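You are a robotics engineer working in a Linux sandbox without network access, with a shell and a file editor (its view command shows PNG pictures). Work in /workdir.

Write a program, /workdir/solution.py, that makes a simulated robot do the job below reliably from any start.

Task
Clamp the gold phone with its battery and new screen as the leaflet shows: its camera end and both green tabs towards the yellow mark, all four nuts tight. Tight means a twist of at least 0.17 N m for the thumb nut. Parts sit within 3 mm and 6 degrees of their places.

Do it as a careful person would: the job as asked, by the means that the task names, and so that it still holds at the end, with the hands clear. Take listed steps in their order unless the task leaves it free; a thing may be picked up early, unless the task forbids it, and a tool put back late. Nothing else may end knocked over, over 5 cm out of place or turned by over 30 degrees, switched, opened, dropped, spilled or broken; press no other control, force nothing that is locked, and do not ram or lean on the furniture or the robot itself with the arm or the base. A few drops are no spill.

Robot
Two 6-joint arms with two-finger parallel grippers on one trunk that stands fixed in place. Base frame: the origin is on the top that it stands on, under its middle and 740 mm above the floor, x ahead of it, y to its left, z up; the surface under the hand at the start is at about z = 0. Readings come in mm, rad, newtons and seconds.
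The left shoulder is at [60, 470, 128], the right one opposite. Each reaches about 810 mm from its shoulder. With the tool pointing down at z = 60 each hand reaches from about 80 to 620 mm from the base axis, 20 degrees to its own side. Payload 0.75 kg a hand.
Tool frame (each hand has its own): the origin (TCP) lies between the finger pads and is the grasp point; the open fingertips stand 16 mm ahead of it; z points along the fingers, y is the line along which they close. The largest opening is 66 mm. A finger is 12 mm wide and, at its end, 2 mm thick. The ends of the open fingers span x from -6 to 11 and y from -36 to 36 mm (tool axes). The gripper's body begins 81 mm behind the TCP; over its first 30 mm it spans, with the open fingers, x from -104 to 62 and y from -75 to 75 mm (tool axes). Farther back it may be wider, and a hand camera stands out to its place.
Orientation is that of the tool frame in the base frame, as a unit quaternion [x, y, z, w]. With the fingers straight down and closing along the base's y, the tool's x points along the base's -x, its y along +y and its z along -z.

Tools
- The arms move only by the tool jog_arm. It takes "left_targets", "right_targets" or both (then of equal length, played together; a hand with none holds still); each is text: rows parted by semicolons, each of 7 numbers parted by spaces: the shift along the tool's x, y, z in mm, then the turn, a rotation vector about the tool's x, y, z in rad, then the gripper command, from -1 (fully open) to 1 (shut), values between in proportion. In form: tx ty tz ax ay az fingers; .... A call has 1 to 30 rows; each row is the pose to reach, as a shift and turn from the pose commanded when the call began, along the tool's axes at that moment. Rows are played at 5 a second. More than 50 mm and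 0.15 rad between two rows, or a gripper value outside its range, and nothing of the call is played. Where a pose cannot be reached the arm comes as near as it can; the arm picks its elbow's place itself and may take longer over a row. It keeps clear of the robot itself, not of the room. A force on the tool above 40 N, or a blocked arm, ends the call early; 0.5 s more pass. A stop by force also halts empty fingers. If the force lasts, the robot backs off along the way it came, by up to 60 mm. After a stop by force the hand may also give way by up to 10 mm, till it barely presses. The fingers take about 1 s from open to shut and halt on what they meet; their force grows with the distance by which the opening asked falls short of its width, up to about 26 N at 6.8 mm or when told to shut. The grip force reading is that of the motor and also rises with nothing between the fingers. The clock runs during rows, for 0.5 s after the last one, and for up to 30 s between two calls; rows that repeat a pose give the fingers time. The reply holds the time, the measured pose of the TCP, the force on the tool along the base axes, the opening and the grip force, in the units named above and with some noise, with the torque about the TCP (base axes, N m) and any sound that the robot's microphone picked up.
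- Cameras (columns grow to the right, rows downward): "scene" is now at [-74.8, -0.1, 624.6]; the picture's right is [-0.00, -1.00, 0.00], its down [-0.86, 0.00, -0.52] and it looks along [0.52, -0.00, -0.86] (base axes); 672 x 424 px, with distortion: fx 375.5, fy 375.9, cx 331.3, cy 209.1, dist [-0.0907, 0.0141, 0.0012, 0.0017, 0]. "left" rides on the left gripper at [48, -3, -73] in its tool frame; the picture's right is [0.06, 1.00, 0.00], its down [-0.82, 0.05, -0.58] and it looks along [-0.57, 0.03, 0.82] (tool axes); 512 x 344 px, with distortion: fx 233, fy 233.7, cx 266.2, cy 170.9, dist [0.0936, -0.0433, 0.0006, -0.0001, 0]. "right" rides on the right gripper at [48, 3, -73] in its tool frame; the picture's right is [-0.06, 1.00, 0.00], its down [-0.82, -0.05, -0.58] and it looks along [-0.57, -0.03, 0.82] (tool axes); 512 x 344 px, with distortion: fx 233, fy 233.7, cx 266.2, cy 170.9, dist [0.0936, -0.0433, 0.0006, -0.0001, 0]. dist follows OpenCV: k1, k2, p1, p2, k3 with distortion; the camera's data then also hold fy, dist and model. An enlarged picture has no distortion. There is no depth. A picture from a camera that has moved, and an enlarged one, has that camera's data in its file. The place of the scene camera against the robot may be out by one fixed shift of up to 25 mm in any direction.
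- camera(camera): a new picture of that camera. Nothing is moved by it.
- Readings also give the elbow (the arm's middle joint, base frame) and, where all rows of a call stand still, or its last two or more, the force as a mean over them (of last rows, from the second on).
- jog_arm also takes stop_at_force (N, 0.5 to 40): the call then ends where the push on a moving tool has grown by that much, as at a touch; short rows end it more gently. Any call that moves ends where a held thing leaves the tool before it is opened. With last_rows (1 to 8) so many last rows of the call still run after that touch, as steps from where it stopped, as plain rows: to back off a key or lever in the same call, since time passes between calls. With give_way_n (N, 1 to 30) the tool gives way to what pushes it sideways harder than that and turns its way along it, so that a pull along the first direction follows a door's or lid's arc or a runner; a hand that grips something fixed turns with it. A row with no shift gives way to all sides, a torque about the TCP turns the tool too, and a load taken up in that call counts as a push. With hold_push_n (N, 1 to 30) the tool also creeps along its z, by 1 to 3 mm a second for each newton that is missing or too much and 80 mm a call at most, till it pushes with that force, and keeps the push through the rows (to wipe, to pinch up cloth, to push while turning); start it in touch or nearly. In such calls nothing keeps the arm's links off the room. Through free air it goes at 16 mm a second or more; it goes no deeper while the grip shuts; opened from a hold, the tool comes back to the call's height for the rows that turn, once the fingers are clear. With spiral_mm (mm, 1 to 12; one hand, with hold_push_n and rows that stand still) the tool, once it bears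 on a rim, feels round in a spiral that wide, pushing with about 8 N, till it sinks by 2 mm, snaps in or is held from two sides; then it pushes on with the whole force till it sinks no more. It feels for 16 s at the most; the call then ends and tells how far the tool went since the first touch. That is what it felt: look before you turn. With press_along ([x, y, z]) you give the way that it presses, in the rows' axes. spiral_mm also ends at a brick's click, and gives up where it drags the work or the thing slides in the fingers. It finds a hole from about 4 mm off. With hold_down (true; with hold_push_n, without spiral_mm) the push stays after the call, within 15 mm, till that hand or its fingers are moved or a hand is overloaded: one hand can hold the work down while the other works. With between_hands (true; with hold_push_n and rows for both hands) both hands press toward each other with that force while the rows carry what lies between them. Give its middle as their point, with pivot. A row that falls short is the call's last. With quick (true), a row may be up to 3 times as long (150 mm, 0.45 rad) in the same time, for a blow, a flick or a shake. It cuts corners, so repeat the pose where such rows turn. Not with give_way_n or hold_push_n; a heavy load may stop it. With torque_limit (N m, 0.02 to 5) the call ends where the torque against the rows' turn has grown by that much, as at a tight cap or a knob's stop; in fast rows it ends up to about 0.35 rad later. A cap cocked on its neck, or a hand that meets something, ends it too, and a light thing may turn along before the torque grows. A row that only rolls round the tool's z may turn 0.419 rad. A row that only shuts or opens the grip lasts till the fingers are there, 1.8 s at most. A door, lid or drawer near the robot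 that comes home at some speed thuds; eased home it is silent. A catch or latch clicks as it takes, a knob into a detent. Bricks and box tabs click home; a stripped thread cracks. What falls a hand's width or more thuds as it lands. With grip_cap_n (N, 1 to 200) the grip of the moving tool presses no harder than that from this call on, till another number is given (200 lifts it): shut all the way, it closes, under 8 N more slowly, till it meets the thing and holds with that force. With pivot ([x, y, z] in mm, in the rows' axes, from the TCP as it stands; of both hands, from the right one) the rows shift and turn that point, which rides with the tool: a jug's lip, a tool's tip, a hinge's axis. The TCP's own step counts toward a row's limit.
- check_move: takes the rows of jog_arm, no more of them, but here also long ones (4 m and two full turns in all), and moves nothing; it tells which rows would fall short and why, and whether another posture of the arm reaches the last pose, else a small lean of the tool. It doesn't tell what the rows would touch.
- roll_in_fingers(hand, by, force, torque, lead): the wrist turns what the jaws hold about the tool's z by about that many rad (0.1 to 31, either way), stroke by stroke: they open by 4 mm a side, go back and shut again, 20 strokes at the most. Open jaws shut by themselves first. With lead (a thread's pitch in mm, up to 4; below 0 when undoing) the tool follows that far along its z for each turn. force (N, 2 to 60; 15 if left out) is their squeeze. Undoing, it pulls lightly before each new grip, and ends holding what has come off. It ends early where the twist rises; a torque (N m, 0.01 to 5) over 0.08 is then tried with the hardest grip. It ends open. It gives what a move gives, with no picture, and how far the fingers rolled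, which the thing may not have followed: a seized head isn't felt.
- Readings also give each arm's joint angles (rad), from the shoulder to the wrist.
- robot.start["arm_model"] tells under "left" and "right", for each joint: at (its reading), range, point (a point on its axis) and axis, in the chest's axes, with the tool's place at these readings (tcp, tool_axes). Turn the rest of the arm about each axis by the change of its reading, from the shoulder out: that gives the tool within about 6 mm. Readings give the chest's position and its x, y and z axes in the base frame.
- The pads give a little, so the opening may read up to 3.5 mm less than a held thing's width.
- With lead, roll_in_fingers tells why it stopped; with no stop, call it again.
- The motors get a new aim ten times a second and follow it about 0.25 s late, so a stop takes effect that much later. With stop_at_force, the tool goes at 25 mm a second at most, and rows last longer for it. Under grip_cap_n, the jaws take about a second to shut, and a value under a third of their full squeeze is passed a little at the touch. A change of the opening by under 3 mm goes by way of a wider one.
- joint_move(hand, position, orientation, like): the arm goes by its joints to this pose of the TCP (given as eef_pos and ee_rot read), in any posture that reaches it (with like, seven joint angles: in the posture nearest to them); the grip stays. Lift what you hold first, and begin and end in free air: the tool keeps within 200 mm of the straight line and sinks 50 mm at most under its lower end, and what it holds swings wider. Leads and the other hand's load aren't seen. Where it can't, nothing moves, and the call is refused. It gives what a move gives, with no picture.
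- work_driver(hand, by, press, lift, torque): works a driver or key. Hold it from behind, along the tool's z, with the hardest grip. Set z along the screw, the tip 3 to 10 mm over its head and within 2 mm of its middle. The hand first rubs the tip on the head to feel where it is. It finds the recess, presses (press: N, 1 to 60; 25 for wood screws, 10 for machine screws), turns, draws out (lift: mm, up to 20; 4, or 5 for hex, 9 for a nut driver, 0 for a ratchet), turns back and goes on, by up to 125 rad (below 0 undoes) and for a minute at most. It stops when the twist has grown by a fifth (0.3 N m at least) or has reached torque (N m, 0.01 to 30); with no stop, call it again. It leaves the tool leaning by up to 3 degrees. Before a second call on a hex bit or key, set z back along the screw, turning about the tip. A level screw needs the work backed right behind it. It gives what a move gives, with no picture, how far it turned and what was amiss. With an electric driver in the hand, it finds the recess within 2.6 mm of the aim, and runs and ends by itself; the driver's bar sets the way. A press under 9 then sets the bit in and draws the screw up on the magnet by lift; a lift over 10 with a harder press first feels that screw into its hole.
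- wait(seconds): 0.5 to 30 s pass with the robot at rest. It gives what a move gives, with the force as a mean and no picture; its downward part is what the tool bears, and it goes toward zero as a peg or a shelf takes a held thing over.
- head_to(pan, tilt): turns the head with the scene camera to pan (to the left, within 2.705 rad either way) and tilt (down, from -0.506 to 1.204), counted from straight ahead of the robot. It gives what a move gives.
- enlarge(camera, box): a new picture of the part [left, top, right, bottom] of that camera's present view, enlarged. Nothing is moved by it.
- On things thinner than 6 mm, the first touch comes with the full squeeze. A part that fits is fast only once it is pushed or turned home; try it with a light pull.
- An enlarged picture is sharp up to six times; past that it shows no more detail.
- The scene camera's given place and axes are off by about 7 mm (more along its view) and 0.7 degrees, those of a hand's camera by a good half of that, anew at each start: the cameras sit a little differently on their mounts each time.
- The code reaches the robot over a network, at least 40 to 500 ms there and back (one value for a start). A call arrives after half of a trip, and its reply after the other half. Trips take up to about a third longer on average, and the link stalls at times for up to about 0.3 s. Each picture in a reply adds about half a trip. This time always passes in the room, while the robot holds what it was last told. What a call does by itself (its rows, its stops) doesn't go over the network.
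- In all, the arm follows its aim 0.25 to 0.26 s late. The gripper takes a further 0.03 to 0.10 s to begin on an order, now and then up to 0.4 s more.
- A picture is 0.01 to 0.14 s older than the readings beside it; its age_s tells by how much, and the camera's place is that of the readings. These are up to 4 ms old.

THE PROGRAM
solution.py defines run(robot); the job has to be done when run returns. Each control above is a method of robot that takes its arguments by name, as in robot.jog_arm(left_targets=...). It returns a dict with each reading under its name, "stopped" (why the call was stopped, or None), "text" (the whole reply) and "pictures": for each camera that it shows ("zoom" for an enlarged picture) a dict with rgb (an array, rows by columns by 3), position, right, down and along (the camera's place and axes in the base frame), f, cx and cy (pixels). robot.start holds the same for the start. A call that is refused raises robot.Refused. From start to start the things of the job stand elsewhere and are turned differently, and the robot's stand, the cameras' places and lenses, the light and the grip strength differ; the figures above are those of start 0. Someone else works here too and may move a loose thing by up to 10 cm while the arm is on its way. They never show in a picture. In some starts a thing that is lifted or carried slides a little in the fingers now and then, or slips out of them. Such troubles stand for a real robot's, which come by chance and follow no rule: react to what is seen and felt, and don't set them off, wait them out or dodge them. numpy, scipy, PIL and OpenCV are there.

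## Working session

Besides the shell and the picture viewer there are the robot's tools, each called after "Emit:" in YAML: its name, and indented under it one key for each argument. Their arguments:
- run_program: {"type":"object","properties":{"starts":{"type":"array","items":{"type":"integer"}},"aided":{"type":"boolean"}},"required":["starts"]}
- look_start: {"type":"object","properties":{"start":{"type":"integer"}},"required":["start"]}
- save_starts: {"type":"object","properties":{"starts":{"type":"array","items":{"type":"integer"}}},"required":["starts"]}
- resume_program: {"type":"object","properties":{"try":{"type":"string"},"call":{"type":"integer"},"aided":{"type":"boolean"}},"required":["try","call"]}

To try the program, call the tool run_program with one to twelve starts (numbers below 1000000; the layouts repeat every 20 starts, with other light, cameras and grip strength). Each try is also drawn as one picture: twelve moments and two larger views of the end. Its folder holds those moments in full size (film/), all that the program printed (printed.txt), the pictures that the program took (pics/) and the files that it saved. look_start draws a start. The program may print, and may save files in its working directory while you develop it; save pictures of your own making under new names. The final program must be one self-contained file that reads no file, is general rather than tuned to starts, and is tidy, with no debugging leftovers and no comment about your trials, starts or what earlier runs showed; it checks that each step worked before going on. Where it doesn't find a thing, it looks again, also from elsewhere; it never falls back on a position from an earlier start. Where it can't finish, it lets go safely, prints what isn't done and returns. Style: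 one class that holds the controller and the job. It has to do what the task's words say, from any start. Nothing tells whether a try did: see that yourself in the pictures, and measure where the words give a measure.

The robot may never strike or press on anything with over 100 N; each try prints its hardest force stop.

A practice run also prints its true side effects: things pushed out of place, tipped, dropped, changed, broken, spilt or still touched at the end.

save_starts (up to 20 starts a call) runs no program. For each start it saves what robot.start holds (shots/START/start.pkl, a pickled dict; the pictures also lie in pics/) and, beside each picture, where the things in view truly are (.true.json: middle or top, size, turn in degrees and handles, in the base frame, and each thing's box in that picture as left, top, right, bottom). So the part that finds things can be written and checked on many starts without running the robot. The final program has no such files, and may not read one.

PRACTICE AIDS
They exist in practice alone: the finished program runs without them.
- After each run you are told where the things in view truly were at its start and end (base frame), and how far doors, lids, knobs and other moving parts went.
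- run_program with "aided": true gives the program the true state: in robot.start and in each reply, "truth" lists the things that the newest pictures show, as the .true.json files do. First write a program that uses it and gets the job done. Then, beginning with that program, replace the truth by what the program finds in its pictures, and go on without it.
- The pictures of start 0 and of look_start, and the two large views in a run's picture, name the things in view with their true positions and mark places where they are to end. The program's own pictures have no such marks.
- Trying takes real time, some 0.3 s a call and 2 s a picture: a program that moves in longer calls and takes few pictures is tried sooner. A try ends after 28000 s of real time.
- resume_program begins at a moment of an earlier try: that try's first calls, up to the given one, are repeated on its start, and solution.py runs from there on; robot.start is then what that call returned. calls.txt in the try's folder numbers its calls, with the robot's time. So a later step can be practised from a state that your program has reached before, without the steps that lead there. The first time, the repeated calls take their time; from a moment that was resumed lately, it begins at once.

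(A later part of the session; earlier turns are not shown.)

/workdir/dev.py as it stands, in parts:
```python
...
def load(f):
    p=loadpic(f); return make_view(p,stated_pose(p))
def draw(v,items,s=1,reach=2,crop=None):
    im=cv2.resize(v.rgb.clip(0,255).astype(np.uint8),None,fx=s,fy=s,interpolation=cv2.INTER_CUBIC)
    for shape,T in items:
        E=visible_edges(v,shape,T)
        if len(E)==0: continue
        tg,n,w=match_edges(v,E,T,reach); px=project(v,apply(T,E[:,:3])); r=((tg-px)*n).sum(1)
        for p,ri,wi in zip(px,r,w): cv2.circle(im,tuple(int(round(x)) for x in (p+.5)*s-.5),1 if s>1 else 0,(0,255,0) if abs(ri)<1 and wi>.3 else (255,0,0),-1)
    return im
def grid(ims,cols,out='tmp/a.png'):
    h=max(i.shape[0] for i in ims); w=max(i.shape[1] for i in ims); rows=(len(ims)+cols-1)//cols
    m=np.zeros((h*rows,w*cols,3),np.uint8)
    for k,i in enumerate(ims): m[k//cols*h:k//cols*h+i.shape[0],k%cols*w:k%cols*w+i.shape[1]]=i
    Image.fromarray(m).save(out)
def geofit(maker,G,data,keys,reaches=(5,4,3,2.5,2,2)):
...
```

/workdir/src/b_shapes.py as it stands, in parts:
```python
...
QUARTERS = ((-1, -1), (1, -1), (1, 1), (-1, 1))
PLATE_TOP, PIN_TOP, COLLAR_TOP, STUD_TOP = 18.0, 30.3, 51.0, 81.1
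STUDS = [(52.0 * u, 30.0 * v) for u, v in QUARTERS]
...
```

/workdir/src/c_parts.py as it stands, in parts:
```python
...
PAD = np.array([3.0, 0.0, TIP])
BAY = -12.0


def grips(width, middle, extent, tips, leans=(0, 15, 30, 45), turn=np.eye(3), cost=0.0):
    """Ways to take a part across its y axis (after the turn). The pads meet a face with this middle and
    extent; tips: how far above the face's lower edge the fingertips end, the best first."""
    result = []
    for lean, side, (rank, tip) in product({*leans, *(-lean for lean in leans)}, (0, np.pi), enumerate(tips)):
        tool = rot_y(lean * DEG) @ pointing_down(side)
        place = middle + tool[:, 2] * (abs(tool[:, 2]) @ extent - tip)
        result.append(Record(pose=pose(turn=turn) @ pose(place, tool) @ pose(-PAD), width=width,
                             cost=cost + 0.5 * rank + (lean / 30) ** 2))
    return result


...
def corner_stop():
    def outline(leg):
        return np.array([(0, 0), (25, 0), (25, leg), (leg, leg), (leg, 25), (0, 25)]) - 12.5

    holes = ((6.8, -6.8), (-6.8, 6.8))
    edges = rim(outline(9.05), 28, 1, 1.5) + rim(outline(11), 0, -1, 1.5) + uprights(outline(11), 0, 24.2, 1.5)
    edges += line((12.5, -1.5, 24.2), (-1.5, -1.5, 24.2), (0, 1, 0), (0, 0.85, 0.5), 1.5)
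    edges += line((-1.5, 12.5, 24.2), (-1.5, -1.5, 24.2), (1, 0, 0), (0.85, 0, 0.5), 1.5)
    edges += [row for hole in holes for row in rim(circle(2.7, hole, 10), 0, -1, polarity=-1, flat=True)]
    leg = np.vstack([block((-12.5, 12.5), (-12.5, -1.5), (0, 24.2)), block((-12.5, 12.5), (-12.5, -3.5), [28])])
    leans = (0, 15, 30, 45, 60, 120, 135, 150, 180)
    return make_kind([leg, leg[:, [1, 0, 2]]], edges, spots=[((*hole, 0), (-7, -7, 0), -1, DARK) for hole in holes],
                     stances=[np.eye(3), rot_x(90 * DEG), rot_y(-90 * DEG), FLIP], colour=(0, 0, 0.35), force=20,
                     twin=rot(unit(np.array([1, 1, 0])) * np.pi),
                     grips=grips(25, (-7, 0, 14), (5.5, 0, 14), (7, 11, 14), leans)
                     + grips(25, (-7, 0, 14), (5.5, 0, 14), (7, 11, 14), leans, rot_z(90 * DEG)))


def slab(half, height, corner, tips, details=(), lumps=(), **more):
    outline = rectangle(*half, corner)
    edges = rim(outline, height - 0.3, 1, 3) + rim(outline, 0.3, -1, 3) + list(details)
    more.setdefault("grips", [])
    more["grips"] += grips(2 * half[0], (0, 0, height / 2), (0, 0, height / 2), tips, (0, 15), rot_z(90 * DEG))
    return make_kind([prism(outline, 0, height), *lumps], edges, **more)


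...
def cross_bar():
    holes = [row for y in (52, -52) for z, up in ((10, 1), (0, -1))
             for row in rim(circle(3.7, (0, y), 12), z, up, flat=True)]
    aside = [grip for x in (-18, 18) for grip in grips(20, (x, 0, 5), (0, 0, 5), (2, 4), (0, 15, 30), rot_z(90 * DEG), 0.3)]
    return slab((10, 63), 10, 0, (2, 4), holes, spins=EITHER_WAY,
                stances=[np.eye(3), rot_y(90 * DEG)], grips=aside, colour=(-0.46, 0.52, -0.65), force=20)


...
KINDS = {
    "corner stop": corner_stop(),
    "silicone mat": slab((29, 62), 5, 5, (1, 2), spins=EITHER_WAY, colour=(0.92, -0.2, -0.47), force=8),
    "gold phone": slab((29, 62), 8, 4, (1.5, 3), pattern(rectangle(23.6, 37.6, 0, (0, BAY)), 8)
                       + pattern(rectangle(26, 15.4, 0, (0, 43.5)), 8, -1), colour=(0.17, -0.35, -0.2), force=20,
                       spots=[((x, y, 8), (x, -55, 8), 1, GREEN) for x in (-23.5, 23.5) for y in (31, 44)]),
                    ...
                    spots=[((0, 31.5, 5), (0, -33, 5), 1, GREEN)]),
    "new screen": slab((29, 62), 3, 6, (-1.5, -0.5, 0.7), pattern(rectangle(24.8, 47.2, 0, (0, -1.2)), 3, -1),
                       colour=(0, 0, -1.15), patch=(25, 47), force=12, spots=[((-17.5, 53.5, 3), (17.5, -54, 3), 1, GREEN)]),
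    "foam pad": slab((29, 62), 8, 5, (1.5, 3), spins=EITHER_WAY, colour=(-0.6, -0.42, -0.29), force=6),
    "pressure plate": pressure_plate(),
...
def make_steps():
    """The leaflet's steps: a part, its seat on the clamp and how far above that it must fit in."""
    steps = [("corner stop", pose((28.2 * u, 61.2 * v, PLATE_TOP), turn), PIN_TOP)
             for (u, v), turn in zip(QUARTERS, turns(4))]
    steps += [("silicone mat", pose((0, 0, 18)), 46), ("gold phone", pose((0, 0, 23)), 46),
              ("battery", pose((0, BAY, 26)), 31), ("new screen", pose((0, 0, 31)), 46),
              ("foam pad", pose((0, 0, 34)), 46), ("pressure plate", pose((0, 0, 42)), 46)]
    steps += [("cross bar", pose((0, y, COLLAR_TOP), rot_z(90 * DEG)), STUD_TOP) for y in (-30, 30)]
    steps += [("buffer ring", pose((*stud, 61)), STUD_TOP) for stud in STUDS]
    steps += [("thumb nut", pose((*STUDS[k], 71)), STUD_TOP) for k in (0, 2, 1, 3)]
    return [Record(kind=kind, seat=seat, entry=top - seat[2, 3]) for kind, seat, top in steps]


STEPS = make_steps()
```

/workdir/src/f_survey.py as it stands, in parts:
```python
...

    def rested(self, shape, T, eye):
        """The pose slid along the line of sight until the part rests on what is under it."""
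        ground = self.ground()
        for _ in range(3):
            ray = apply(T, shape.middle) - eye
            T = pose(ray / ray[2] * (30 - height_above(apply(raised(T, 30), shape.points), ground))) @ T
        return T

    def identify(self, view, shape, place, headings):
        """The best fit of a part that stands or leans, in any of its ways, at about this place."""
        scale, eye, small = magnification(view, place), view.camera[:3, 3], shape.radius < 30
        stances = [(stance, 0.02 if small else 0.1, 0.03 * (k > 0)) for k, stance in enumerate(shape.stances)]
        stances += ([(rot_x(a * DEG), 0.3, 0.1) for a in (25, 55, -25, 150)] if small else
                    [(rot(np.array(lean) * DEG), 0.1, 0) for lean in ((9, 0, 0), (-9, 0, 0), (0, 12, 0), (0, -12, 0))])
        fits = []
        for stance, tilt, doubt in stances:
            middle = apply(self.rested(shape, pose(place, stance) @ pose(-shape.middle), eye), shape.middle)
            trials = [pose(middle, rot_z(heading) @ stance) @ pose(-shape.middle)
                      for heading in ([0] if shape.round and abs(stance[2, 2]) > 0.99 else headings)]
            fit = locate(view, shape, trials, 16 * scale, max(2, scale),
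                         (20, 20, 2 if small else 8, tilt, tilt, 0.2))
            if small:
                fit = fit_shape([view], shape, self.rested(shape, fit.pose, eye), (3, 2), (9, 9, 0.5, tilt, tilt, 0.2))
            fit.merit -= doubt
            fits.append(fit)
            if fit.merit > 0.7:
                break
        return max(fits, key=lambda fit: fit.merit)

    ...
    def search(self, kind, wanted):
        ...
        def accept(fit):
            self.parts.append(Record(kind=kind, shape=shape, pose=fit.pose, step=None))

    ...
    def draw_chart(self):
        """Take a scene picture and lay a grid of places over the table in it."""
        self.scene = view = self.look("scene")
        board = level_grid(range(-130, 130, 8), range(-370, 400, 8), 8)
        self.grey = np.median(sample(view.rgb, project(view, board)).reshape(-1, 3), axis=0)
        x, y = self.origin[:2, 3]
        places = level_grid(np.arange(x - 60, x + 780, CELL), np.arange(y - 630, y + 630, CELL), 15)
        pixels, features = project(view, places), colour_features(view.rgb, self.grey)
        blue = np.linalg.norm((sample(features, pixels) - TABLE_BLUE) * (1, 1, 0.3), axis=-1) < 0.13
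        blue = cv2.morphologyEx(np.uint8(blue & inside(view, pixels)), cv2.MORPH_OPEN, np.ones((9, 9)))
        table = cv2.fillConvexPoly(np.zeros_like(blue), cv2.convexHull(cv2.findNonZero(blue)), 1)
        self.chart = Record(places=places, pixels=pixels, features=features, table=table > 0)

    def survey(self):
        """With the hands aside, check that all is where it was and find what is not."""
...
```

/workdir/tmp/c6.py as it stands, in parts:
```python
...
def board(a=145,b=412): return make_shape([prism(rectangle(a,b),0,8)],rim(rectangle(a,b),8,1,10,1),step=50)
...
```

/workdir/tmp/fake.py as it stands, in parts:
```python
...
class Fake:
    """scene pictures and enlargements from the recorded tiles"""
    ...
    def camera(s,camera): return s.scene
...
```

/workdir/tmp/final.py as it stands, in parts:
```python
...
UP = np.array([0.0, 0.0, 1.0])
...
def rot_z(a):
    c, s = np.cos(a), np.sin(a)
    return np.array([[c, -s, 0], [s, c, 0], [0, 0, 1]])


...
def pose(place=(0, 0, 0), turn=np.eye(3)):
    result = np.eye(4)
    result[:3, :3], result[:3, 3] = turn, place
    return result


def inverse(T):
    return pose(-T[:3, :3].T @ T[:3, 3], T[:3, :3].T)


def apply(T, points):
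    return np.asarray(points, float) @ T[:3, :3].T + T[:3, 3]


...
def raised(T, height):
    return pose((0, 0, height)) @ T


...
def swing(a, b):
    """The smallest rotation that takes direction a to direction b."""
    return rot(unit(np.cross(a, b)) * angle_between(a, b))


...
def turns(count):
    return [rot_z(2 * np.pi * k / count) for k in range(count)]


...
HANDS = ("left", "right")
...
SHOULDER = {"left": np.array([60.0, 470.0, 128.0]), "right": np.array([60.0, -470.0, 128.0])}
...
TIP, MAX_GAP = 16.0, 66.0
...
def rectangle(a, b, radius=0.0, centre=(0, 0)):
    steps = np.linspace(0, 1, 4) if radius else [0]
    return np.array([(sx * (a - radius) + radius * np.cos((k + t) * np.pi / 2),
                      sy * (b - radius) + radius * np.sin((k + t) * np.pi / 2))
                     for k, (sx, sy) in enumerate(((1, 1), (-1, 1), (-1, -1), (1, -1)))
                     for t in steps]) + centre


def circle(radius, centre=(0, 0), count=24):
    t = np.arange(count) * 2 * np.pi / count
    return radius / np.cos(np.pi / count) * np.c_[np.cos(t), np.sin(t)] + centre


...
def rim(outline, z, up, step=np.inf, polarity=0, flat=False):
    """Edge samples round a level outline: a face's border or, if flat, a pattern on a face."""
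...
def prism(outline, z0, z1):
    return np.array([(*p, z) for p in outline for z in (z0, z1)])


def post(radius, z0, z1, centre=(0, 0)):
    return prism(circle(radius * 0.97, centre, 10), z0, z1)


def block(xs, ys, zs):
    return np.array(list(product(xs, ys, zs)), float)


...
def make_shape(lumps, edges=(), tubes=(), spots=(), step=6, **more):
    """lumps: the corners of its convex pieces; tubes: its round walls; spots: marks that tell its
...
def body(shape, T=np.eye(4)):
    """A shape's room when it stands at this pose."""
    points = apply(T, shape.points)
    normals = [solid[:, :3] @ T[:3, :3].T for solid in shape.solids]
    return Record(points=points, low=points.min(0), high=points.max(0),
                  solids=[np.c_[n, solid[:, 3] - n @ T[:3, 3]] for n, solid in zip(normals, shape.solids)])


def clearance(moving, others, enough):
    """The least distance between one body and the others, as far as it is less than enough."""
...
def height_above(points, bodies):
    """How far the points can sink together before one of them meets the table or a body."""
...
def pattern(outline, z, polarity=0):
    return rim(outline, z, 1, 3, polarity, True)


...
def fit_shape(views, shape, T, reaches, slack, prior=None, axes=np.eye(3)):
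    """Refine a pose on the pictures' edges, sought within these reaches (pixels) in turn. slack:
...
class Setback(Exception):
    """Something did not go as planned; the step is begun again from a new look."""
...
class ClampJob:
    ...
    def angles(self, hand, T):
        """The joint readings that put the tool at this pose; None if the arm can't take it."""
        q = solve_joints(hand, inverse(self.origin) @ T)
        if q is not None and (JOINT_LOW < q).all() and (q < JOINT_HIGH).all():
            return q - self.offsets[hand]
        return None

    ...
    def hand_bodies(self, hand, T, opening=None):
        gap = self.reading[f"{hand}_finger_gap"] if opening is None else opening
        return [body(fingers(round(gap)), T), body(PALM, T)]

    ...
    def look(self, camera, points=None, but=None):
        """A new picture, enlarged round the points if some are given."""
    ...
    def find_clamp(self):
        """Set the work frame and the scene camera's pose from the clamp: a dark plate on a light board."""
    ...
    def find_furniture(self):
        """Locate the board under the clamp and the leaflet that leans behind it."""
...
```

```bash
cd /workdir && python3 - <<'E'
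s=open('src/f_survey.py').read()
s=s.replace("""features=features, table=table > 0)""","""features=features, table=table > 0, bare=blue > 0)""")
open('src/f_survey.py','w').write(s)
s=open('src/c_parts.py').read()
s=s.replace("leans = (0, 15, 30, 45, 60, 120, 135, 150, 180)\n    return","return").replace("(7, 11, 14), leans","(7, 11, 14), ANY_LEAN").replace("(0, 15, 30, 45, 60, 120, 135, 150, 180)","ANY_LEAN")
s=s.replace("BAY = -12.0\n","ANY_LEAN = (0, 15, 30, 40, 50, 60, 75, 90, 130, 140)\nBAY = -12.0\n").replace("leans=(0, 15, 30, 45)","leans=ANY_LEAN[:8]")
s=s.replace("cost=cost + 0.5 * rank + (lean / 30) ** 2","cost=cost + 0.5 * rank")
s=s.replace("in product({*leans, *(-lean for lean in leans)}","in product(sorted({*leans, *(-lean for lean in leans)})")
open('src/c_parts.py','w').write(s)
E
cat > src/g_plan.py <<'E'

    # ------------------------------------------------------------ planning

    def strain(self, hand, T, rise):
        """How awkward it is for the arm to come down to this tool pose from so far above it."""
        if T[2, 2] > -0.55 or abs(T[2, 1]) > 0.4:
            return np.inf
        low, q = self.angles(hand, T), self.angles(hand, raised(T, rise))
        if low is None or q is None or q[2] < 0.42:
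            return np.inf
        excess = np.maximum([0.9 - q[2], 0.7 - q[4], q[4] - 1.9, abs(q[5]) - 2.4], 0)
        return excess ** 2 @ (4, 6, 10, 4) + 0.02 * abs(q[5]) + 7 * (1 + T[2, 2])

    def crowding(self, hand, T, opening, obstacles):
        """How near the hand comes to things on its way down to this tool pose."""
        cost = 0.0
        for height, needed, wanted in ((0, 0.3, 0.3), (4, 1.5, 4.5), (14, 2, 6), (30, 2, 6)):
            for piece, more in zip(self.hand_bodies(hand, raised(T, height), opening), (0, 7)):
                room = min(piece.low[2], clearance(piece, obstacles, wanted + 2 * more))
                if room < needed + more:
                    return np.inf
                cost += 0.15 * max(wanted + 2 * more - room, 0) / (1 + more / 2)
        return cost

    def reaching(self, shape, T, obstacles, rise, slits):
        """A function that gives, for a hand and a grip, the best way to a part at this pose: its cost,
        the part's spin and the fingers' opening (slits: how much wider than the part, the best first)."""
        @lru_cache(None)
        def best(hand, index):
            grip, result = shape.grips[index], Record(cost=np.inf)
            strains = [self.strain(hand, T @ spin @ grip.pose, rise) for spin in shape.spins]
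            for k, (rank, slit) in product(np.argsort(strains), enumerate(slits)):
                cost, spin, opening = strains[k] + 0.6 * rank, shape.spins[k], min(grip.width + slit, MAX_GAP)
                if cost < result.cost - 0.05:
                    cost += self.crowding(hand, T @ spin @ grip.pose, opening, obstacles)
                    if cost < result.cost:
                        result = Record(cost=cost, spin=spin, opening=opening)
            return result
        return best

    def cheapest(self, shape, start, end, limit=np.inf):
        """The best hand and grip to take a part in one of these ways and set it down in one of those."""
        result = Record(cost=limit, hand=None)
        for hand, (index, grip) in product(HANDS, enumerate(shape.grips)):
            if grip.cost + start(hand, index).cost < result.cost:
                cost = grip.cost + start(hand, index).cost + end(hand, index).cost
                if cost < result.cost:
                    result = Record(cost=cost, hand=hand, grip=grip, take=start(hand, index), leave=end(hand, index))
        return result if result.hand else Record(cost=np.inf)

    def resting_places(self, part, stance):
        """Poses in which a part can be set down on a bare patch of table or board that both hands reach."""
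        shape, places, obstacles = part.shape, [], self.obstacles(part)
        things = [other for other in obstacles if other is not self.board[0]]
        for place in apply(self.origin, block(range(130, 340, 15), range(-120, 121, 20), [0])):
            disc = place * (1, 1, 0) + prism(circle(shape.radius + 10, count=8), 60, 60)
            heights = [60 - height_above(point[None], self.board) for point in disc[::2]]
            patch = body(make_shape([post(shape.radius, 0, 30, place[:2])]))
            room = clearance(patch, things, 45)
            if np.ptp(heights) < 1 and room > 18:
                reach = max(np.linalg.norm((apply(self.origin, SHOULDER[hand]) - place)[:2]) for hand in HANDS)
                places.append((max(reach, 520) - 3 * room, place * (1, 1, 0) + UP * max(heights[0], 0)))
        chosen = []
        for _, place in sorted(places, key=lambda option: option[0]):
            if all(np.linalg.norm(place - other) > 50 for other in chosen):
                chosen.append(place)
        standing = pose(turn=stance) @ pose(-shape.middle)
        standing = raised(standing, -apply(standing, shape.points)[:, 2].min())
        headings = turns(1 if shape.round and stance[2, 2] > 0.99 else 12)
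        return [[pose(place, heading) @ standing for heading in headings] for place in chosen[:3]]

    def plan(self, step):
        """The best move that brings a loose part to the step's seat or, failing that, nearer to it."""
        shape, moves = KINDS[step.kind], []
        loose = [part for part in self.parts if part.kind == step.kind and not part.step]
        starts = [self.reaching(shape, part.pose, self.obstacles(part), 25, (12, 7)) for part in loose]
        seat = self.reaching(shape, self.clamp @ step.seat, self.obstacles(), step.entry + 5, (6,))

        def consider(part, start, end, goal, onward):
            move = self.cheapest(shape, start, end)
            move.cost, move.part, move.goal = move.cost + onward + part.mishaps, part, goal
            moves.append(move)

        def best():
            return min(moves, key=lambda move: move.cost, default=Record(cost=np.inf))

        for part, start in zip(loose, starts):
            consider(part, start, seat, None, 0)
        for (rank, stance), (part, start) in product(enumerate(shape.stances), zip(loose, starts)):
            if best().cost < 3.5 + 6 * (rank > 0) or rank and stance[2, 2] < part.pose[2, 2] + 0.5:
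                continue
            for goals in self.resting_places(part, stance):
                for goal in goals:
                    there = self.reaching(shape, goal, self.obstacles(part), 25, (12,))
                    onward = 12 if rank else self.cheapest(shape, there, seat).cost
                    consider(part, start, there, goal, 3 + onward)
                if best().cost < 6:
                    break
        if best().cost == np.inf:
            raise Setback(f"no {step.kind} is found within reach")
        return best()
E
sed -i 's/pose=fit.pose, step=None))/pose=fit.pose, step=None, mishaps=0))/' src/f_survey.py
cat > tmp/p1.py <<'E'
exec(open('tmp/fake.py').read())
for k in map(int,sys.argv[1:]):
    f=f'tmp/state{k}.pkl'
    F=Fake(f'runs/009_start{k}'); j=ClampJob(F); j.parked=set(HANDS); j.find_clamp(); j.find_furniture()
    if os.path.exists(f): j.draw_chart(); j.parts=[Record(kind=n,shape=KINDS[n],pose=T,step=None,mishaps=0) for n,T in pickle.load(open(f,'rb'))]
    else: j.survey(); pickle.dump([(p.kind,p.pose) for p in j.parts],open(f,'wb'))
    out=[]; t0=time.time(); worst=0
    for st in STEPS:
        for n in range(4):
            t=time.time()
            try: m=j.plan(st)
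            except Setback as e: out.append(f'FAIL({st.kind})'); break
            worst=max(worst,time.time()-t)
            a=m.part.pose@m.take.spin@m.grip.pose; G=m.goal if m.goal is not None else st.seat; b=G@m.leave.spin@m.grip.pose
            out.append(f"{st.kind.split()[-1][:3]}{m.hand[0].upper()}{'' if m.goal is None else '*'}{m.cost:.1f}({np.degrees(np.arccos(-a[2,2])):.0f},{np.degrees(np.arccos(-b[2,2])):.0f})")
            m.part.pose=G
            if m.goal is None: m.part.step=st; break
    print(k,round(time.time()-t0),round(worst),' '.join(out),flush=True)
E
(timeout 550 python3 tmp/p1.py 0 2 > tmp/o1.txt 2>&1 &  timeout 550 python3 tmp/p1.py 3 1 > tmp/o2.txt 2>&1; wait); cat tmp/o1.txt tmp/o2.txt
```

```text
0 21 3 stoR0.0(1,0) stoR0.3(0,0) stoL0.1(1,0) stoR*3.2(1,0) stoL0.1(0,0) FAIL(silicone mat) phoL0.3(2,0) FAIL(battery) scrL0.3(0,0) padL0.0(0,0) plaL0.1(9,0) barR0.8(13,15) barR*5.0(5,0) barL0.3(0,0) rinL0.0(0,0) rinL0.5(15,15) rinR2.5(30,30) rinR0.8(15,15) nutR0.3(0,0) nutR2.0(30,30) nutR0.8(15,15) nutR0.8(15,15)
2 24 3 stoR0.0(1,0) stoR0.0(1,0) stoL0.1(1,0) stoR*3.0(0,0) stoL0.0(0,0) FAIL(silicone mat) phoL0.3(0,0) FAIL(battery) scrL0.3(0,0) padL0.0(0,0) plaL0.1(5,0) barR0.3(1,0) FAIL(cross bar) rinR0.0(0,0) rinR0.1(0,0) rinL0.4(0,0) FAIL(buffer ring) nutR0.0(0,0) nutL0.0(0,0) nutR0.1(1,0) nutR1.0(15,15)
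3 26 5 stoR0.0(0,0) stoR0.0(0,0) stoR*4.7(15,15) stoL0.6(0,0) FAIL(corner stop) FAIL(silicone mat) phoL0.3(0,0) FAIL(battery) scrL0.3(0,0) padL0.0(0,0) plaL0.1(6,0) barR0.8(1,0) barR1.1(2,0) rinR0.0(0,0) rinR0.1(0,0) rinL0.0(0,0) rinR0.8(21,15) nutR0.0(0,0) nutL0.1(0,0) nutR0.1(0,0) nutR4.6(39,50)
1 22 3 stoR0.0(1,0) stoR0.1(1,0) stoR*3.1(1,0) stoL0.1(0,0) stoR*3.0(1,0) stoL0.0(0,0) FAIL(silicone mat) phoL0.3(0,0) FAIL(battery) scrL0.3(0,0) padL0.0(1,0) plaL0.1(6,0) barR1.2(16,15) barR*4.3(15,15) barL0.3(0,0) rinR0.1(0,0) rinR0.6(15,15) rinR2.4(30,30) rinR0.7(15,15) nutL0.0(0,0) nutL0.0(0,0) nutR1.4(15,15) nutR4.1(39,50)
```

```bash
cd /workdir && cat > tmp/p2.py <<'E'
exec(open('tmp/fake.py').read())
def setup(k):
    F=Fake(f'runs/009_start{k}'); j=ClampJob(F); j.parked=set(HANDS); j.find_clamp(); j.find_furniture()
    j.draw_chart(); j.parts=[Record(kind=n,shape=KINDS[n],pose=T,step=None,mishaps=0) for n,T in pickle.load(open(f'tmp/state{k}.pkl','rb'))]; return j
for k,kind in ((0,'silicone mat'),(2,'cross bar'),(2,'buffer ring'),(3,'corner stop')):
    j=setup(k)
    for p in j.parts:
        if p.kind==kind:
            st=j.reaching(p.shape,p.pose,j.obstacles(p),25,(12,7)); ok=[(h[0],i,round(st(h,i).cost,1)) for h in HANDS for i in range(len(p.shape.grips)) if st(h,i).cost<99]
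            print(k,kind,apply(inverse(j.origin),p.pose[:3,3]),p.pose[:3,2],len(ok),ok[:5])
            if not ok:
              for h in HANDS:
                for g in p.shape.grips[:12]:
                    T=p.pose@g.pose; s=j.strain(h,T,25)
                    if s<99: print('  ',h,round(s,1),[[round(min(b.low[2],clearance(b,j.obstacles(p),20)),1) for b in j.hand_bodies(h,raised(T,z),min(66,g.width+7))] for z in (0,4,14)])
E
python3 tmp/p2.py
```

```text
0 silicone mat [287.81 420.13  10.65] [-0.01 -0.    1.  ] 12 [('l', 0, np.float64(0.3)), ('l', 1, np.float64(0.3)), ('l', 2, np.float64(0.3)), ('l', 3, np.float64(0.3)), ('l', 4, np.float64(0.0))]
2 cross bar [ 571.41 -271.4    -5.45] [-0.   -0.02  1.  ] 0 []
   right 1.3 [[np.float64(-5.5), np.float64(-8.8)], [np.float64(-1.5), np.float64(-7.4)], [np.float64(8.5), np.float64(-3.9)]]
   right 1.3 [[np.float64(-3.7), np.float64(-8.8)], [np.float64(0.3), np.float64(-5.4)], [np.float64(10.3), np.float64(-3.9)]]
   right 0.3 [[np.float64(-4.9), np.float64(-21.2)], [np.float64(-0.9), np.float64(-21.3)], [np.float64(9.1), np.float64(-21.5)]]
   right 0.3 [[np.float64(-3.0), np.float64(-21.2)], [np.float64(1.0), np.float64(-21.3)], [np.float64(11.0), np.float64(-20.1)]]
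   right 0.0 [[np.float64(-3.9), np.float64(-31.3)], [np.float64(0.1), np.float64(-31.3)], [np.float64(10.1), np.float64(-34.0)]]
   right 0.0 [[np.float64(-1.9), np.float64(-31.3)], [np.float64(2.1), np.float64(-31.3)], [np.float64(12.1), np.float64(-34.0)]]
2 cross bar [ 385.17 -194.51    7.32] [ 0.01 -0.01  1.  ] 28 [('r', 1, np.float64(1.3)), ('r', 5, np.float64(0.3)), ('r', 7, np.float64(0.3)), ('r', 8, np.float64(0.0)), ('r', 9, np.float64(0.0))]
2 buffer ring [ 232.99 -317.66    8.16] [-0.  0.  1.] 20 [('r', 17, np.float64(1.7)), ('r', 19, np.float64(2.0)), ('r', 21, np.float64(1.0)), ('r', 23, np.float64(1.0)), ('r', 24, np.float64(0.3))]
2 buffer ring [177.15  23.27   9.02] [-1.   -0.08 -0.03] 24 [('l', 0, np.float64(0.0)), ('l', 1, np.float64(0.0)), ('l', 2, np.float64(0.0)), ('l', 3, np.float64(0.0)), ('l', 6, np.float64(0.3))]
2 buffer ring [ 428.43 -171.19    8.11] [0. 0. 1.] 18 [('r', 17, np.float64(1.8)), ('r', 21, np.float64(1.0)), ('r', 23, np.float64(1.3)), ('r', 24, np.float64(0.3)), ('r', 25, np.float64(0.2))]
2 buffer ring [430.38  22.12   8.12] [ 0. -0.  1.] 4 [('l', 28, np.float64(0.4)), ('l', 29, np.float64(0.4)), ('l', 30, np.float64(0.4)), ('l', 31, np.float64(0.4))]
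3 corner stop [ 460.94 -336.12    8.22] [-0.    0.01  1.  ] 72 [('r', 37, np.float64(2.3)), ('r', 38, np.float64(2.1)), ('r', 39, np.float64(1.7)), ('r', 40, np.float64(1.6)), ('r', 41, np.float64(1.6))]
3 corner stop [ 228.56 -212.41    8.24] [0.   0.01 1.  ] 48 [('l', 145, np.float64(3.0)), ('l', 146, np.float64(2.9)), ('r', 51, np.float64(0.2)), ('r', 52, np.float64(0.2)), ('r', 53, np.float64(0.2))]
3 corner stop [ 453.59 -145.81    8.22] [-0.  0.  1.] 25 [('r', 55, np.float64(0.6)), ('r', 56, np.float64(0.5)), ('r', 58, np.float64(0.7)), ('r', 59, np.float64(0.5)), ('r', 63, np.float64(0.3))]
3 corner stop [ 406.95 -397.33   12.46] [ 0.01 -1.    0.01] 18 [('r', 79, np.float64(1.8)), ('r', 80, np.float64(1.7)), ('r', 85, np.float64(1.0)), ('r', 86, np.float64(1.0)), ('r', 88, np.float64(0.9))]
```

```bash
cd /workdir && cat > tmp/p3.py <<'E'
exec(open('tmp/fake.py').read())
N={'corner stop':'corner stop','silicone mat':'silicone mat','blue battery':'battery','gold phone body':'gold phone','new screen':'new screen','foam pad':'foam pad','pressure plate':'pressure plate','cross bar':'cross bar','buffer ring':'buffer ring','thumb nut':'thumb nut'}
R={}
for k in range(10):
    f=f'tmp/state{k}.pkl'
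    F=Fake(f'runs/009_start{k}'); j=ClampJob(F); j.parked=set(HANDS); j.find_clamp(); j.find_furniture()
    if os.path.exists(f): j.draw_chart(); j.parts=[Record(kind=n,shape=KINDS[n],pose=T,step=None,mishaps=0) for n,T in pickle.load(open(f,'rb'))]
    else: j.survey(); pickle.dump([(p.kind,p.pose) for p in j.parts],open(f,'wb'))
    P=[];Q=[];K=[]
    for t in F.truth:
        if t['name'] in N:
            c=np.array(t['centre']); cand=[apply(inverse(j.origin)@p.pose,p.shape.middle) for p in j.parts if p.kind==N[t['name']]]
            P.append(min(cand,key=lambda m:np.linalg.norm(m-c))); Q.append(c); K.append(N[t['name']])
    P,Q=np.array(P),np.array(Q); sm=np.array([KINDS[n].radius<30 for n in K])
    x=least_squares(lambda x:(apply(pose((x[0],x[1],0),rot_z(x[2])),P[sm])-Q[sm])[:,:2].ravel(),[0,0,0],loss='soft_l1').x
    for n,e in zip(K,apply(pose((x[0],x[1],0),rot_z(x[2])),P)-Q): R.setdefault(n,[]).append(e)
for n,e in R.items(): print(n,len(e),np.mean(e,0),np.std(e,0),np.abs(e).max(0))
E
python3 tmp/p3.py
```

```text
corner stop 40 [0.04 0.13 0.21] [0.65 0.63 0.15] [1.29 1.51 0.43]
silicone mat 10 [ 3.31  1.52 -6.24] [0.49 0.41 0.23] [4.21 2.15 6.58]
battery 10 [ 6.87  3.1  -9.74] [0.65 0.65 0.62] [ 7.73  3.95 10.77]
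gold phone 10 [ 3.39  1.08 -6.03] [1.27 1.4  2.85] [5.17 2.73 8.85]
new screen 10 [ 2.26 -0.22 -3.72] [0.36 0.33 0.47] [2.87 1.01 4.55]
foam pad 10 [ 3.95  1.61 -5.74] [0.62 0.58 0.45] [4.81 2.49 6.34]
pressure plate 10 [ 5.21  2.19 -6.62] [1.79 1.55 2.01] [ 9.19  5.48 11.16]
cross bar 20 [ 1.72 -0.79 -3.  ] [1.64 1.6  2.32] [5.54 4.99 7.94]
buffer ring 40 [-0.04 -0.11  0.2 ] [0.54 0.6  0.16] [1.16 1.55 0.85]
```

```bash
cd /workdir && cat > tmp/p4.py <<'E'
exec(open('tmp/fake.py').read())
def mk(half,height,details=lambda **k:[],tubes=(),lumps=()):
    def f(ex=0,ey=0,ez=.3,corner=5,**k):
        o=rectangle(half[0]-ex,half[1]-ey,corner); full=rectangle(*half,4)
        o0=rectangle(*half,5)
        E=rim(o,height-ez,1,3.1)+rim(o,ez,-1,3.1)+details(**k)
        return make_shape([prism(rectangle(half[0]-.5,half[1]-.5,6),.3,height-.3),*lumps],E,tubes)
    return f
M={'silicone mat':(mk((29,62),5),{}),'foam pad':(mk((29,62),8),{}),'battery':(mk((22,36),5),dict(corner=2)),
 'gold phone':(mk((29,62),8,lambda a,b,c,d,e,g:pattern(rectangle(a,b,0,(0,c)),8)+pattern(rectangle(d,e,0,(0,g)),8,-1)),dict(corner=4,a=23.6,b=37.6,c=-12,d=26,e=15.4,g=43.5)),
 'new screen':(mk((29,62),3,lambda a,b,c:pattern(rectangle(a,b,0,(0,c)),3,-1)),dict(corner=6,a=24.8,b=47.2,c=-1.2)),
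 'pressure plate':(mk((29,62),8,lambda a,b:rim(circle(a),b,1)+pattern(circle(9),8,-1),[(0,0,9,8,27.5)],[post(8.5,8,27)]),dict(corner=5.5,a=9,b=27.5)),
 'cross bar':(mk((10,63),10,lambda a:[row for y in (52,-52) for z,up in ((10,1),(0,-1)) for row in rim(circle(a,(0,y),12),z,up,flat=True)]),dict(corner=.5,a=3.7))}
N={'blue battery':'battery','gold phone body':'gold phone'}
D={}
for k in range(10):
    F=Fake(f'runs/009_start{k}'); j=ClampJob(F); j.find_clamp()
    for n,T in pickle.load(open(f'tmp/state{k}.pkl','rb')):
        if n in M:
            sh=KINDS[n]; m=apply(T,sh.middle); t=min([t for t in F.truth if N.get(t['name'],t['name'])==n] ,key=lambda t:np.linalg.norm(apply(j.origin,t['centre'])-m))
            if t['tilt']>0.5 and n!='pressure plate': continue
            z=t['foot_top_z'][0]+sh.middle[2] if t['tilt']<.5 else t['centre'][2]
            if t['tilt']>.5: continue
            ray=m-j.scene.camera[:3,3]; T=pose(ray/ray[2]*(z-m[2]))@T
            T=pose(T[:3,3],swing(T[:3,2],UP*np.sign(T[2,2]))@T[:3,:3])
            v=j.look('scene',m+block((-1,1),(-1,1),(0,))*(sh.radius+8)); D.setdefault(n,[]).append([v,T,(5,5,.01,.002,.002,.1)])
ims=[]
for n,d in D.items():
    f,G=M[n]; G=dict(dict(ex=0,ey=0,ez=.3,corner=5),**G); print(n,len(d),end=' '); G=geofit(f,G,d,list(G),(3,3,2,2,2))
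    ims.append(draw(d[0][0],[(f(**G),d[0][1])],1))
grid([cv2.resize(i,None,fx=.7,fy=.7) for i in ims],3)
E
python3 tmp/p4.py
```

```text
silicone mat 10 {'ex': 0.09, 'ey': 0.29, 'ez': 0.56, 'corner': 5.76}
gold phone 10 {'ex': 0.09, 'ey': 0.23, 'ez': 0.35, 'corner': 3.03, 'a': 23.46, 'b': 37.43, 'c': -11.98, 'd': 25.92, 'e': 15.38, 'g': 43.38}
foam pad 10 {'ex': 0.04, 'ey': 0.19, 'ez': 0.58, 'corner': 5.81}
new screen 10 {'ex': -0.01, 'ey': 0.25, 'ez': 0.47, 'corner': 5.72, 'a': 24.61, 'b': 46.98, 'c': -1.13}
battery 10 {'ex': 0.07, 'ey': 0.1, 'ez': 0.74, 'corner': 2.21}
cross bar 14 {'ex': 0.12, 'ey': 0.26, 'ez': 0.37, 'corner': 1.06, 'a': 3.57}
```

View /workdir/tmp/a.png

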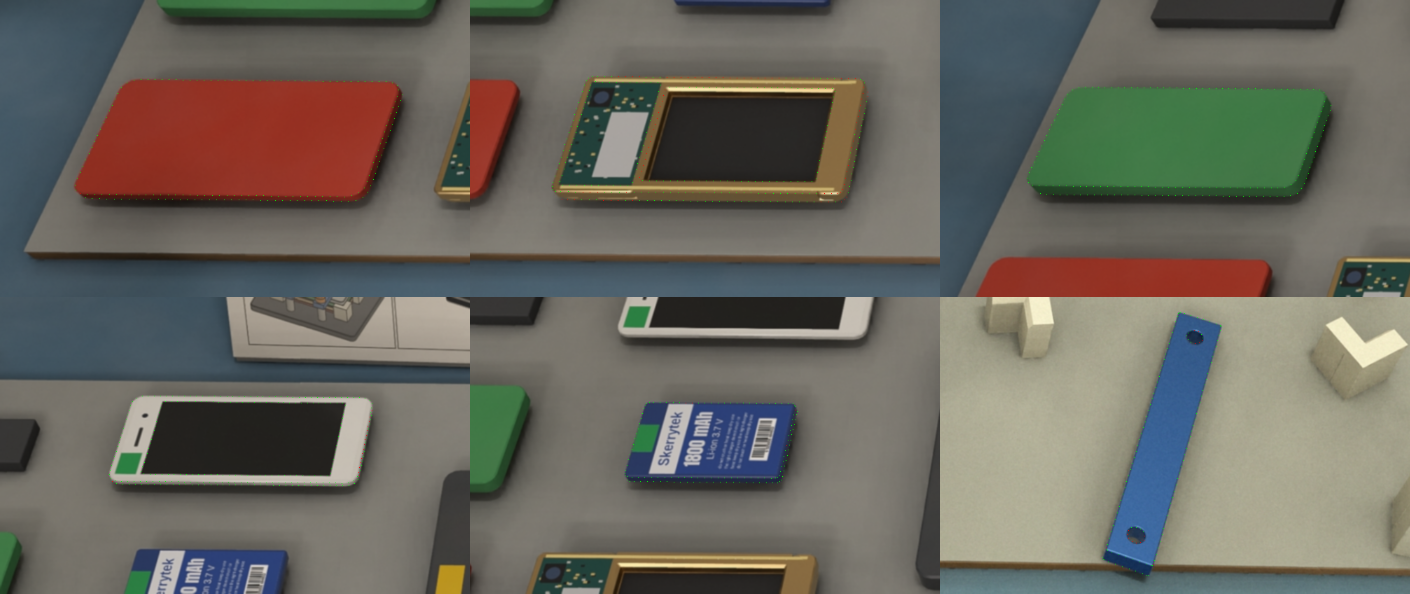

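```bash
cd /workdir && python3 - <<'E'
s=open('src/c_parts.py').read()
s=s.replace("""    outline = rectangle(*half, corner)
    edges = rim(outline, height - 0.3, 1, 3) + rim(outline, 0.3, -1, 3) + list(details)""","""    outline = rectangle(half[0] - 0.1, half[1] - 0.25, corner)
    edges = rim(outline, height - 0.5, 1, 3) + rim(outline, 0.5, -1, 3) + list(details)""")
s=s.replace("circle(3.7, (0, y), 12)","circle(3.6, (0, y), 12)")
s=s.replace("slab((29, 62), 5, 5, (1, 2)","slab((29, 62), 5, 5.8, (1, 2)").replace("slab((29, 62), 8, 4, (1.5, 3), pattern(rectangle(23.6, 37.6","slab((29, 62), 8, 3, (1.5, 3), pattern(rectangle(23.5, 37.45")
s=s.replace("rectangle(26, 15.4, 0, (0, 43.5))","rectangle(25.9, 15.4, 0, (0, 43.4))").replace("slab((29, 62), 3, 6, (-1.5, -0.5, 0.7), pattern(rectangle(24.8, 47.2, 0, (0, -1.2))","slab((29, 62), 3, 5.8, (-1.5, -0.5, 0.7), pattern(rectangle(24.6, 47, 0, (0, -1.1))")
s=s.replace("slab((29, 62), 8, 5, (1.5, 3), spins","slab((29, 62), 8, 5.8, (1.5, 3), spins")
s=s.replace("""    return [Record(kind=kind, seat=seat, entry=top - seat[2, 3]) for kind, seat, top in steps]""","""    return [Record(kind=kind, seat=seat, entry=top - seat[2, 3], drop={"battery": 3.2, "new screen": 2}.get(kind, 0))
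            for kind, seat, top in steps]""")
s=s.replace('''a part, its seat on the clamp and how far above that it must fit in."""''','''a part, its seat on the clamp, how far above that it must fit in and how far
    above it the fingertips may land on what lies below."""''')
open('src/c_parts.py','w').write(s)
s=open('src/g_plan.py').read()
s=s.replace("self.clamp @ step.seat, self.obstacles(), step.entry + 5, (6,))","raised(self.clamp @ step.seat, step.drop), self.obstacles(), step.entry + 5, (6,))")
open('src/g_plan.py','w').write(s)
s=open('src/f_survey.py').read()
s=s.replace("""    def rested(self, shape, T, eye):
        \"\"\"The pose slid along the line of sight until the part rests on what is under it.\"\"\"""","""    def rested(self, shape, T, eye, gap=0.0):
        \"\"\"The pose slid along the line of sight until the part is this far above what is under it.\"\"\"""")
s=s.replace("(30 - height_above(apply(raised(T, 30), shape.points), ground))","(30 + gap - height_above(apply(raised(T, 30), shape.points), ground))")
s=s.replace("""            if small:
                fit = fit_shape([view], shape, self.rested(shape, fit.pose, eye), (3, 2), (9, 9, 0.5, tilt, tilt, 0.2))
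""","""            gap = RISER * (not small and fit.pose[2, 3] > self.rested(shape, fit.pose, eye, RISER / 2)[2, 3])
            fit = fit_shape([view], shape, self.rested(shape, fit.pose, eye, gap), (3, 2), (9, 9, 0.5, tilt, tilt, 0.2))
""")
open('src/f_survey.py','w').write(s)
s=open('src/b_shapes.py').read()
s=s.replace("PLATE_TOP, PIN_TOP, COLLAR_TOP, STUD_TOP = 18.0,","RISER, PLATE_TOP, PIN_TOP, COLLAR_TOP, STUD_TOP = 8.0, 18.0,")
open('src/b_shapes.py','w').write(s)
E
rm tmp/state*.pkl; python3 tmp/p3.py
cat > tmp/p5.py <<'E'
exec(open('tmp/p2.py').read().split('for k,kind in')[0])
j=setup(3); p=[p for p in j.parts if p.kind=='corner stop' and p.pose[2,2]<.5][0]
st=j.reaching(p.shape,p.pose,j.obstacles(p),25,(12,7))
def lean(T): return round(float(np.degrees(np.arccos(-T[2,2]))*np.sign(T[2,0])))
G=j.resting_places(p,np.eye(3)); print([apply(inverse(j.origin),g[0][:3,3]) for g in G])
for i,g in enumerate(p.shape.grips):
    if st('right',i).cost<99: print(i,lean(p.pose@g.pose),lean(g.pose),round(st('right',i).cost,1),g.pose[:3,3],[[round(min(b.low[2],50),1) for b in j.hand_bodies('right',G[0][0]@g.pose,37)]])
E
python3 tmp/p5.py
```

```text
corner stop 40 [0.04 0.13 0.21] [0.65 0.63 0.15] [1.29 1.51 0.43]
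silicone mat 10 [-0.05 -2.45 -0.09] [0.49 0.26 0.08] [0.69 3.06 0.23]
battery 10 [ 4.71  1.86 -6.54] [0.38 0.44 0.12] [5.54 2.42 6.76]
gold phone 10 [ 2.45  0.05 -4.54] [2.01 1.78 3.43] [4.08 4.47 7.14]
new screen 10 [-0.83 -1.72 -0.1 ] [0.44 0.3  0.07] [1.52 2.52 0.2 ]
foam pad 10 [-0.48 -2.43  0.48] [0.48 0.28 0.1 ] [1.14 3.16 0.63]
pressure plate 10 [-0.85 -2.16 -0.09] [0.63 0.67 0.59] [1.9  3.83 1.15]
cross bar 20 [-2.09  1.39  1.95] [2.74 1.98 2.3 ] [9.87 6.55 9.42]
buffer ring 40 [-0.04 -0.11  0.2 ] [0.54 0.6  0.16] [1.16 1.55 0.85]
[array([130.,  20.,   0.]), array([130.,  80.,   0.])]
79 -40 50 1.8 [ 5.49  0.   20.56] [[np.float64(8.7), np.float64(-15.5)]]
80 -40 50 1.7 [ 7.79  0.   22.49] [[np.float64(10.7), np.float64(-13.6)]]
85 -30 60 1.0 [ 7.7   0.   19.02] [[np.float64(9.3), np.float64(-38.7)]]
86 -30 60 1.0 [10.29  0.   20.52] [[np.float64(10.8), np.float64(-37.2)]]
88 30 -60 0.9 [ 4.7   0.   24.22] [[np.float64(9.1), np.float64(-16.1)]]
89 30 -60 0.9 [ 7.29  0.   25.72] [[np.float64(10.6), np.float64(-14.6)]]
90 -15 75 0.3 [ 7.36  0.   14.74] [[np.float64(-3.2), np.float64(-76.9)]]
91 -15 75 0.3 [11.22  0.   15.78] [[np.float64(-2.2), np.float64(-75.9)]]
92 -15 75 0.3 [14.12  0.   16.55] [[np.float64(-1.4), np.float64(-75.1)]]
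93 15 -75 0.3 [ 5.81  0.   20.54] [[np.float64(-1.3), np.float64(-41.7)]]
94 15 -75 0.3 [ 9.67  0.   21.57] [[np.float64(-0.3), np.float64(-40.7)]]
95 15 -75 0.3 [12.57  0.   22.35] [[np.float64(0.5), np.float64(-39.9)]]
96 0 90 0.0 [10.5  0.  11. ] [[np.float64(-21.0), np.float64(-112.0)]]
97 0 90 0.0 [14.5  0.  11. ] [[np.float64(-21.0), np.float64(-112.0)]]
98 0 90 0.0 [17.5  0.  11. ] [[np.float64(-21.0), np.float64(-112.0)]]
99 0 -90 0.0 [10.5  0.  17. ] [[np.float64(-19.0), np.float64(-63.0)]]
100 0 -90 0.0 [14.5  0.  17. ] [[np.float64(-19.0), np.float64(-63.0)]]
101 0 -90 0.0 [17.5  0.  17. ] [[np.float64(-19.0), np.float64(-63.0)]]
```

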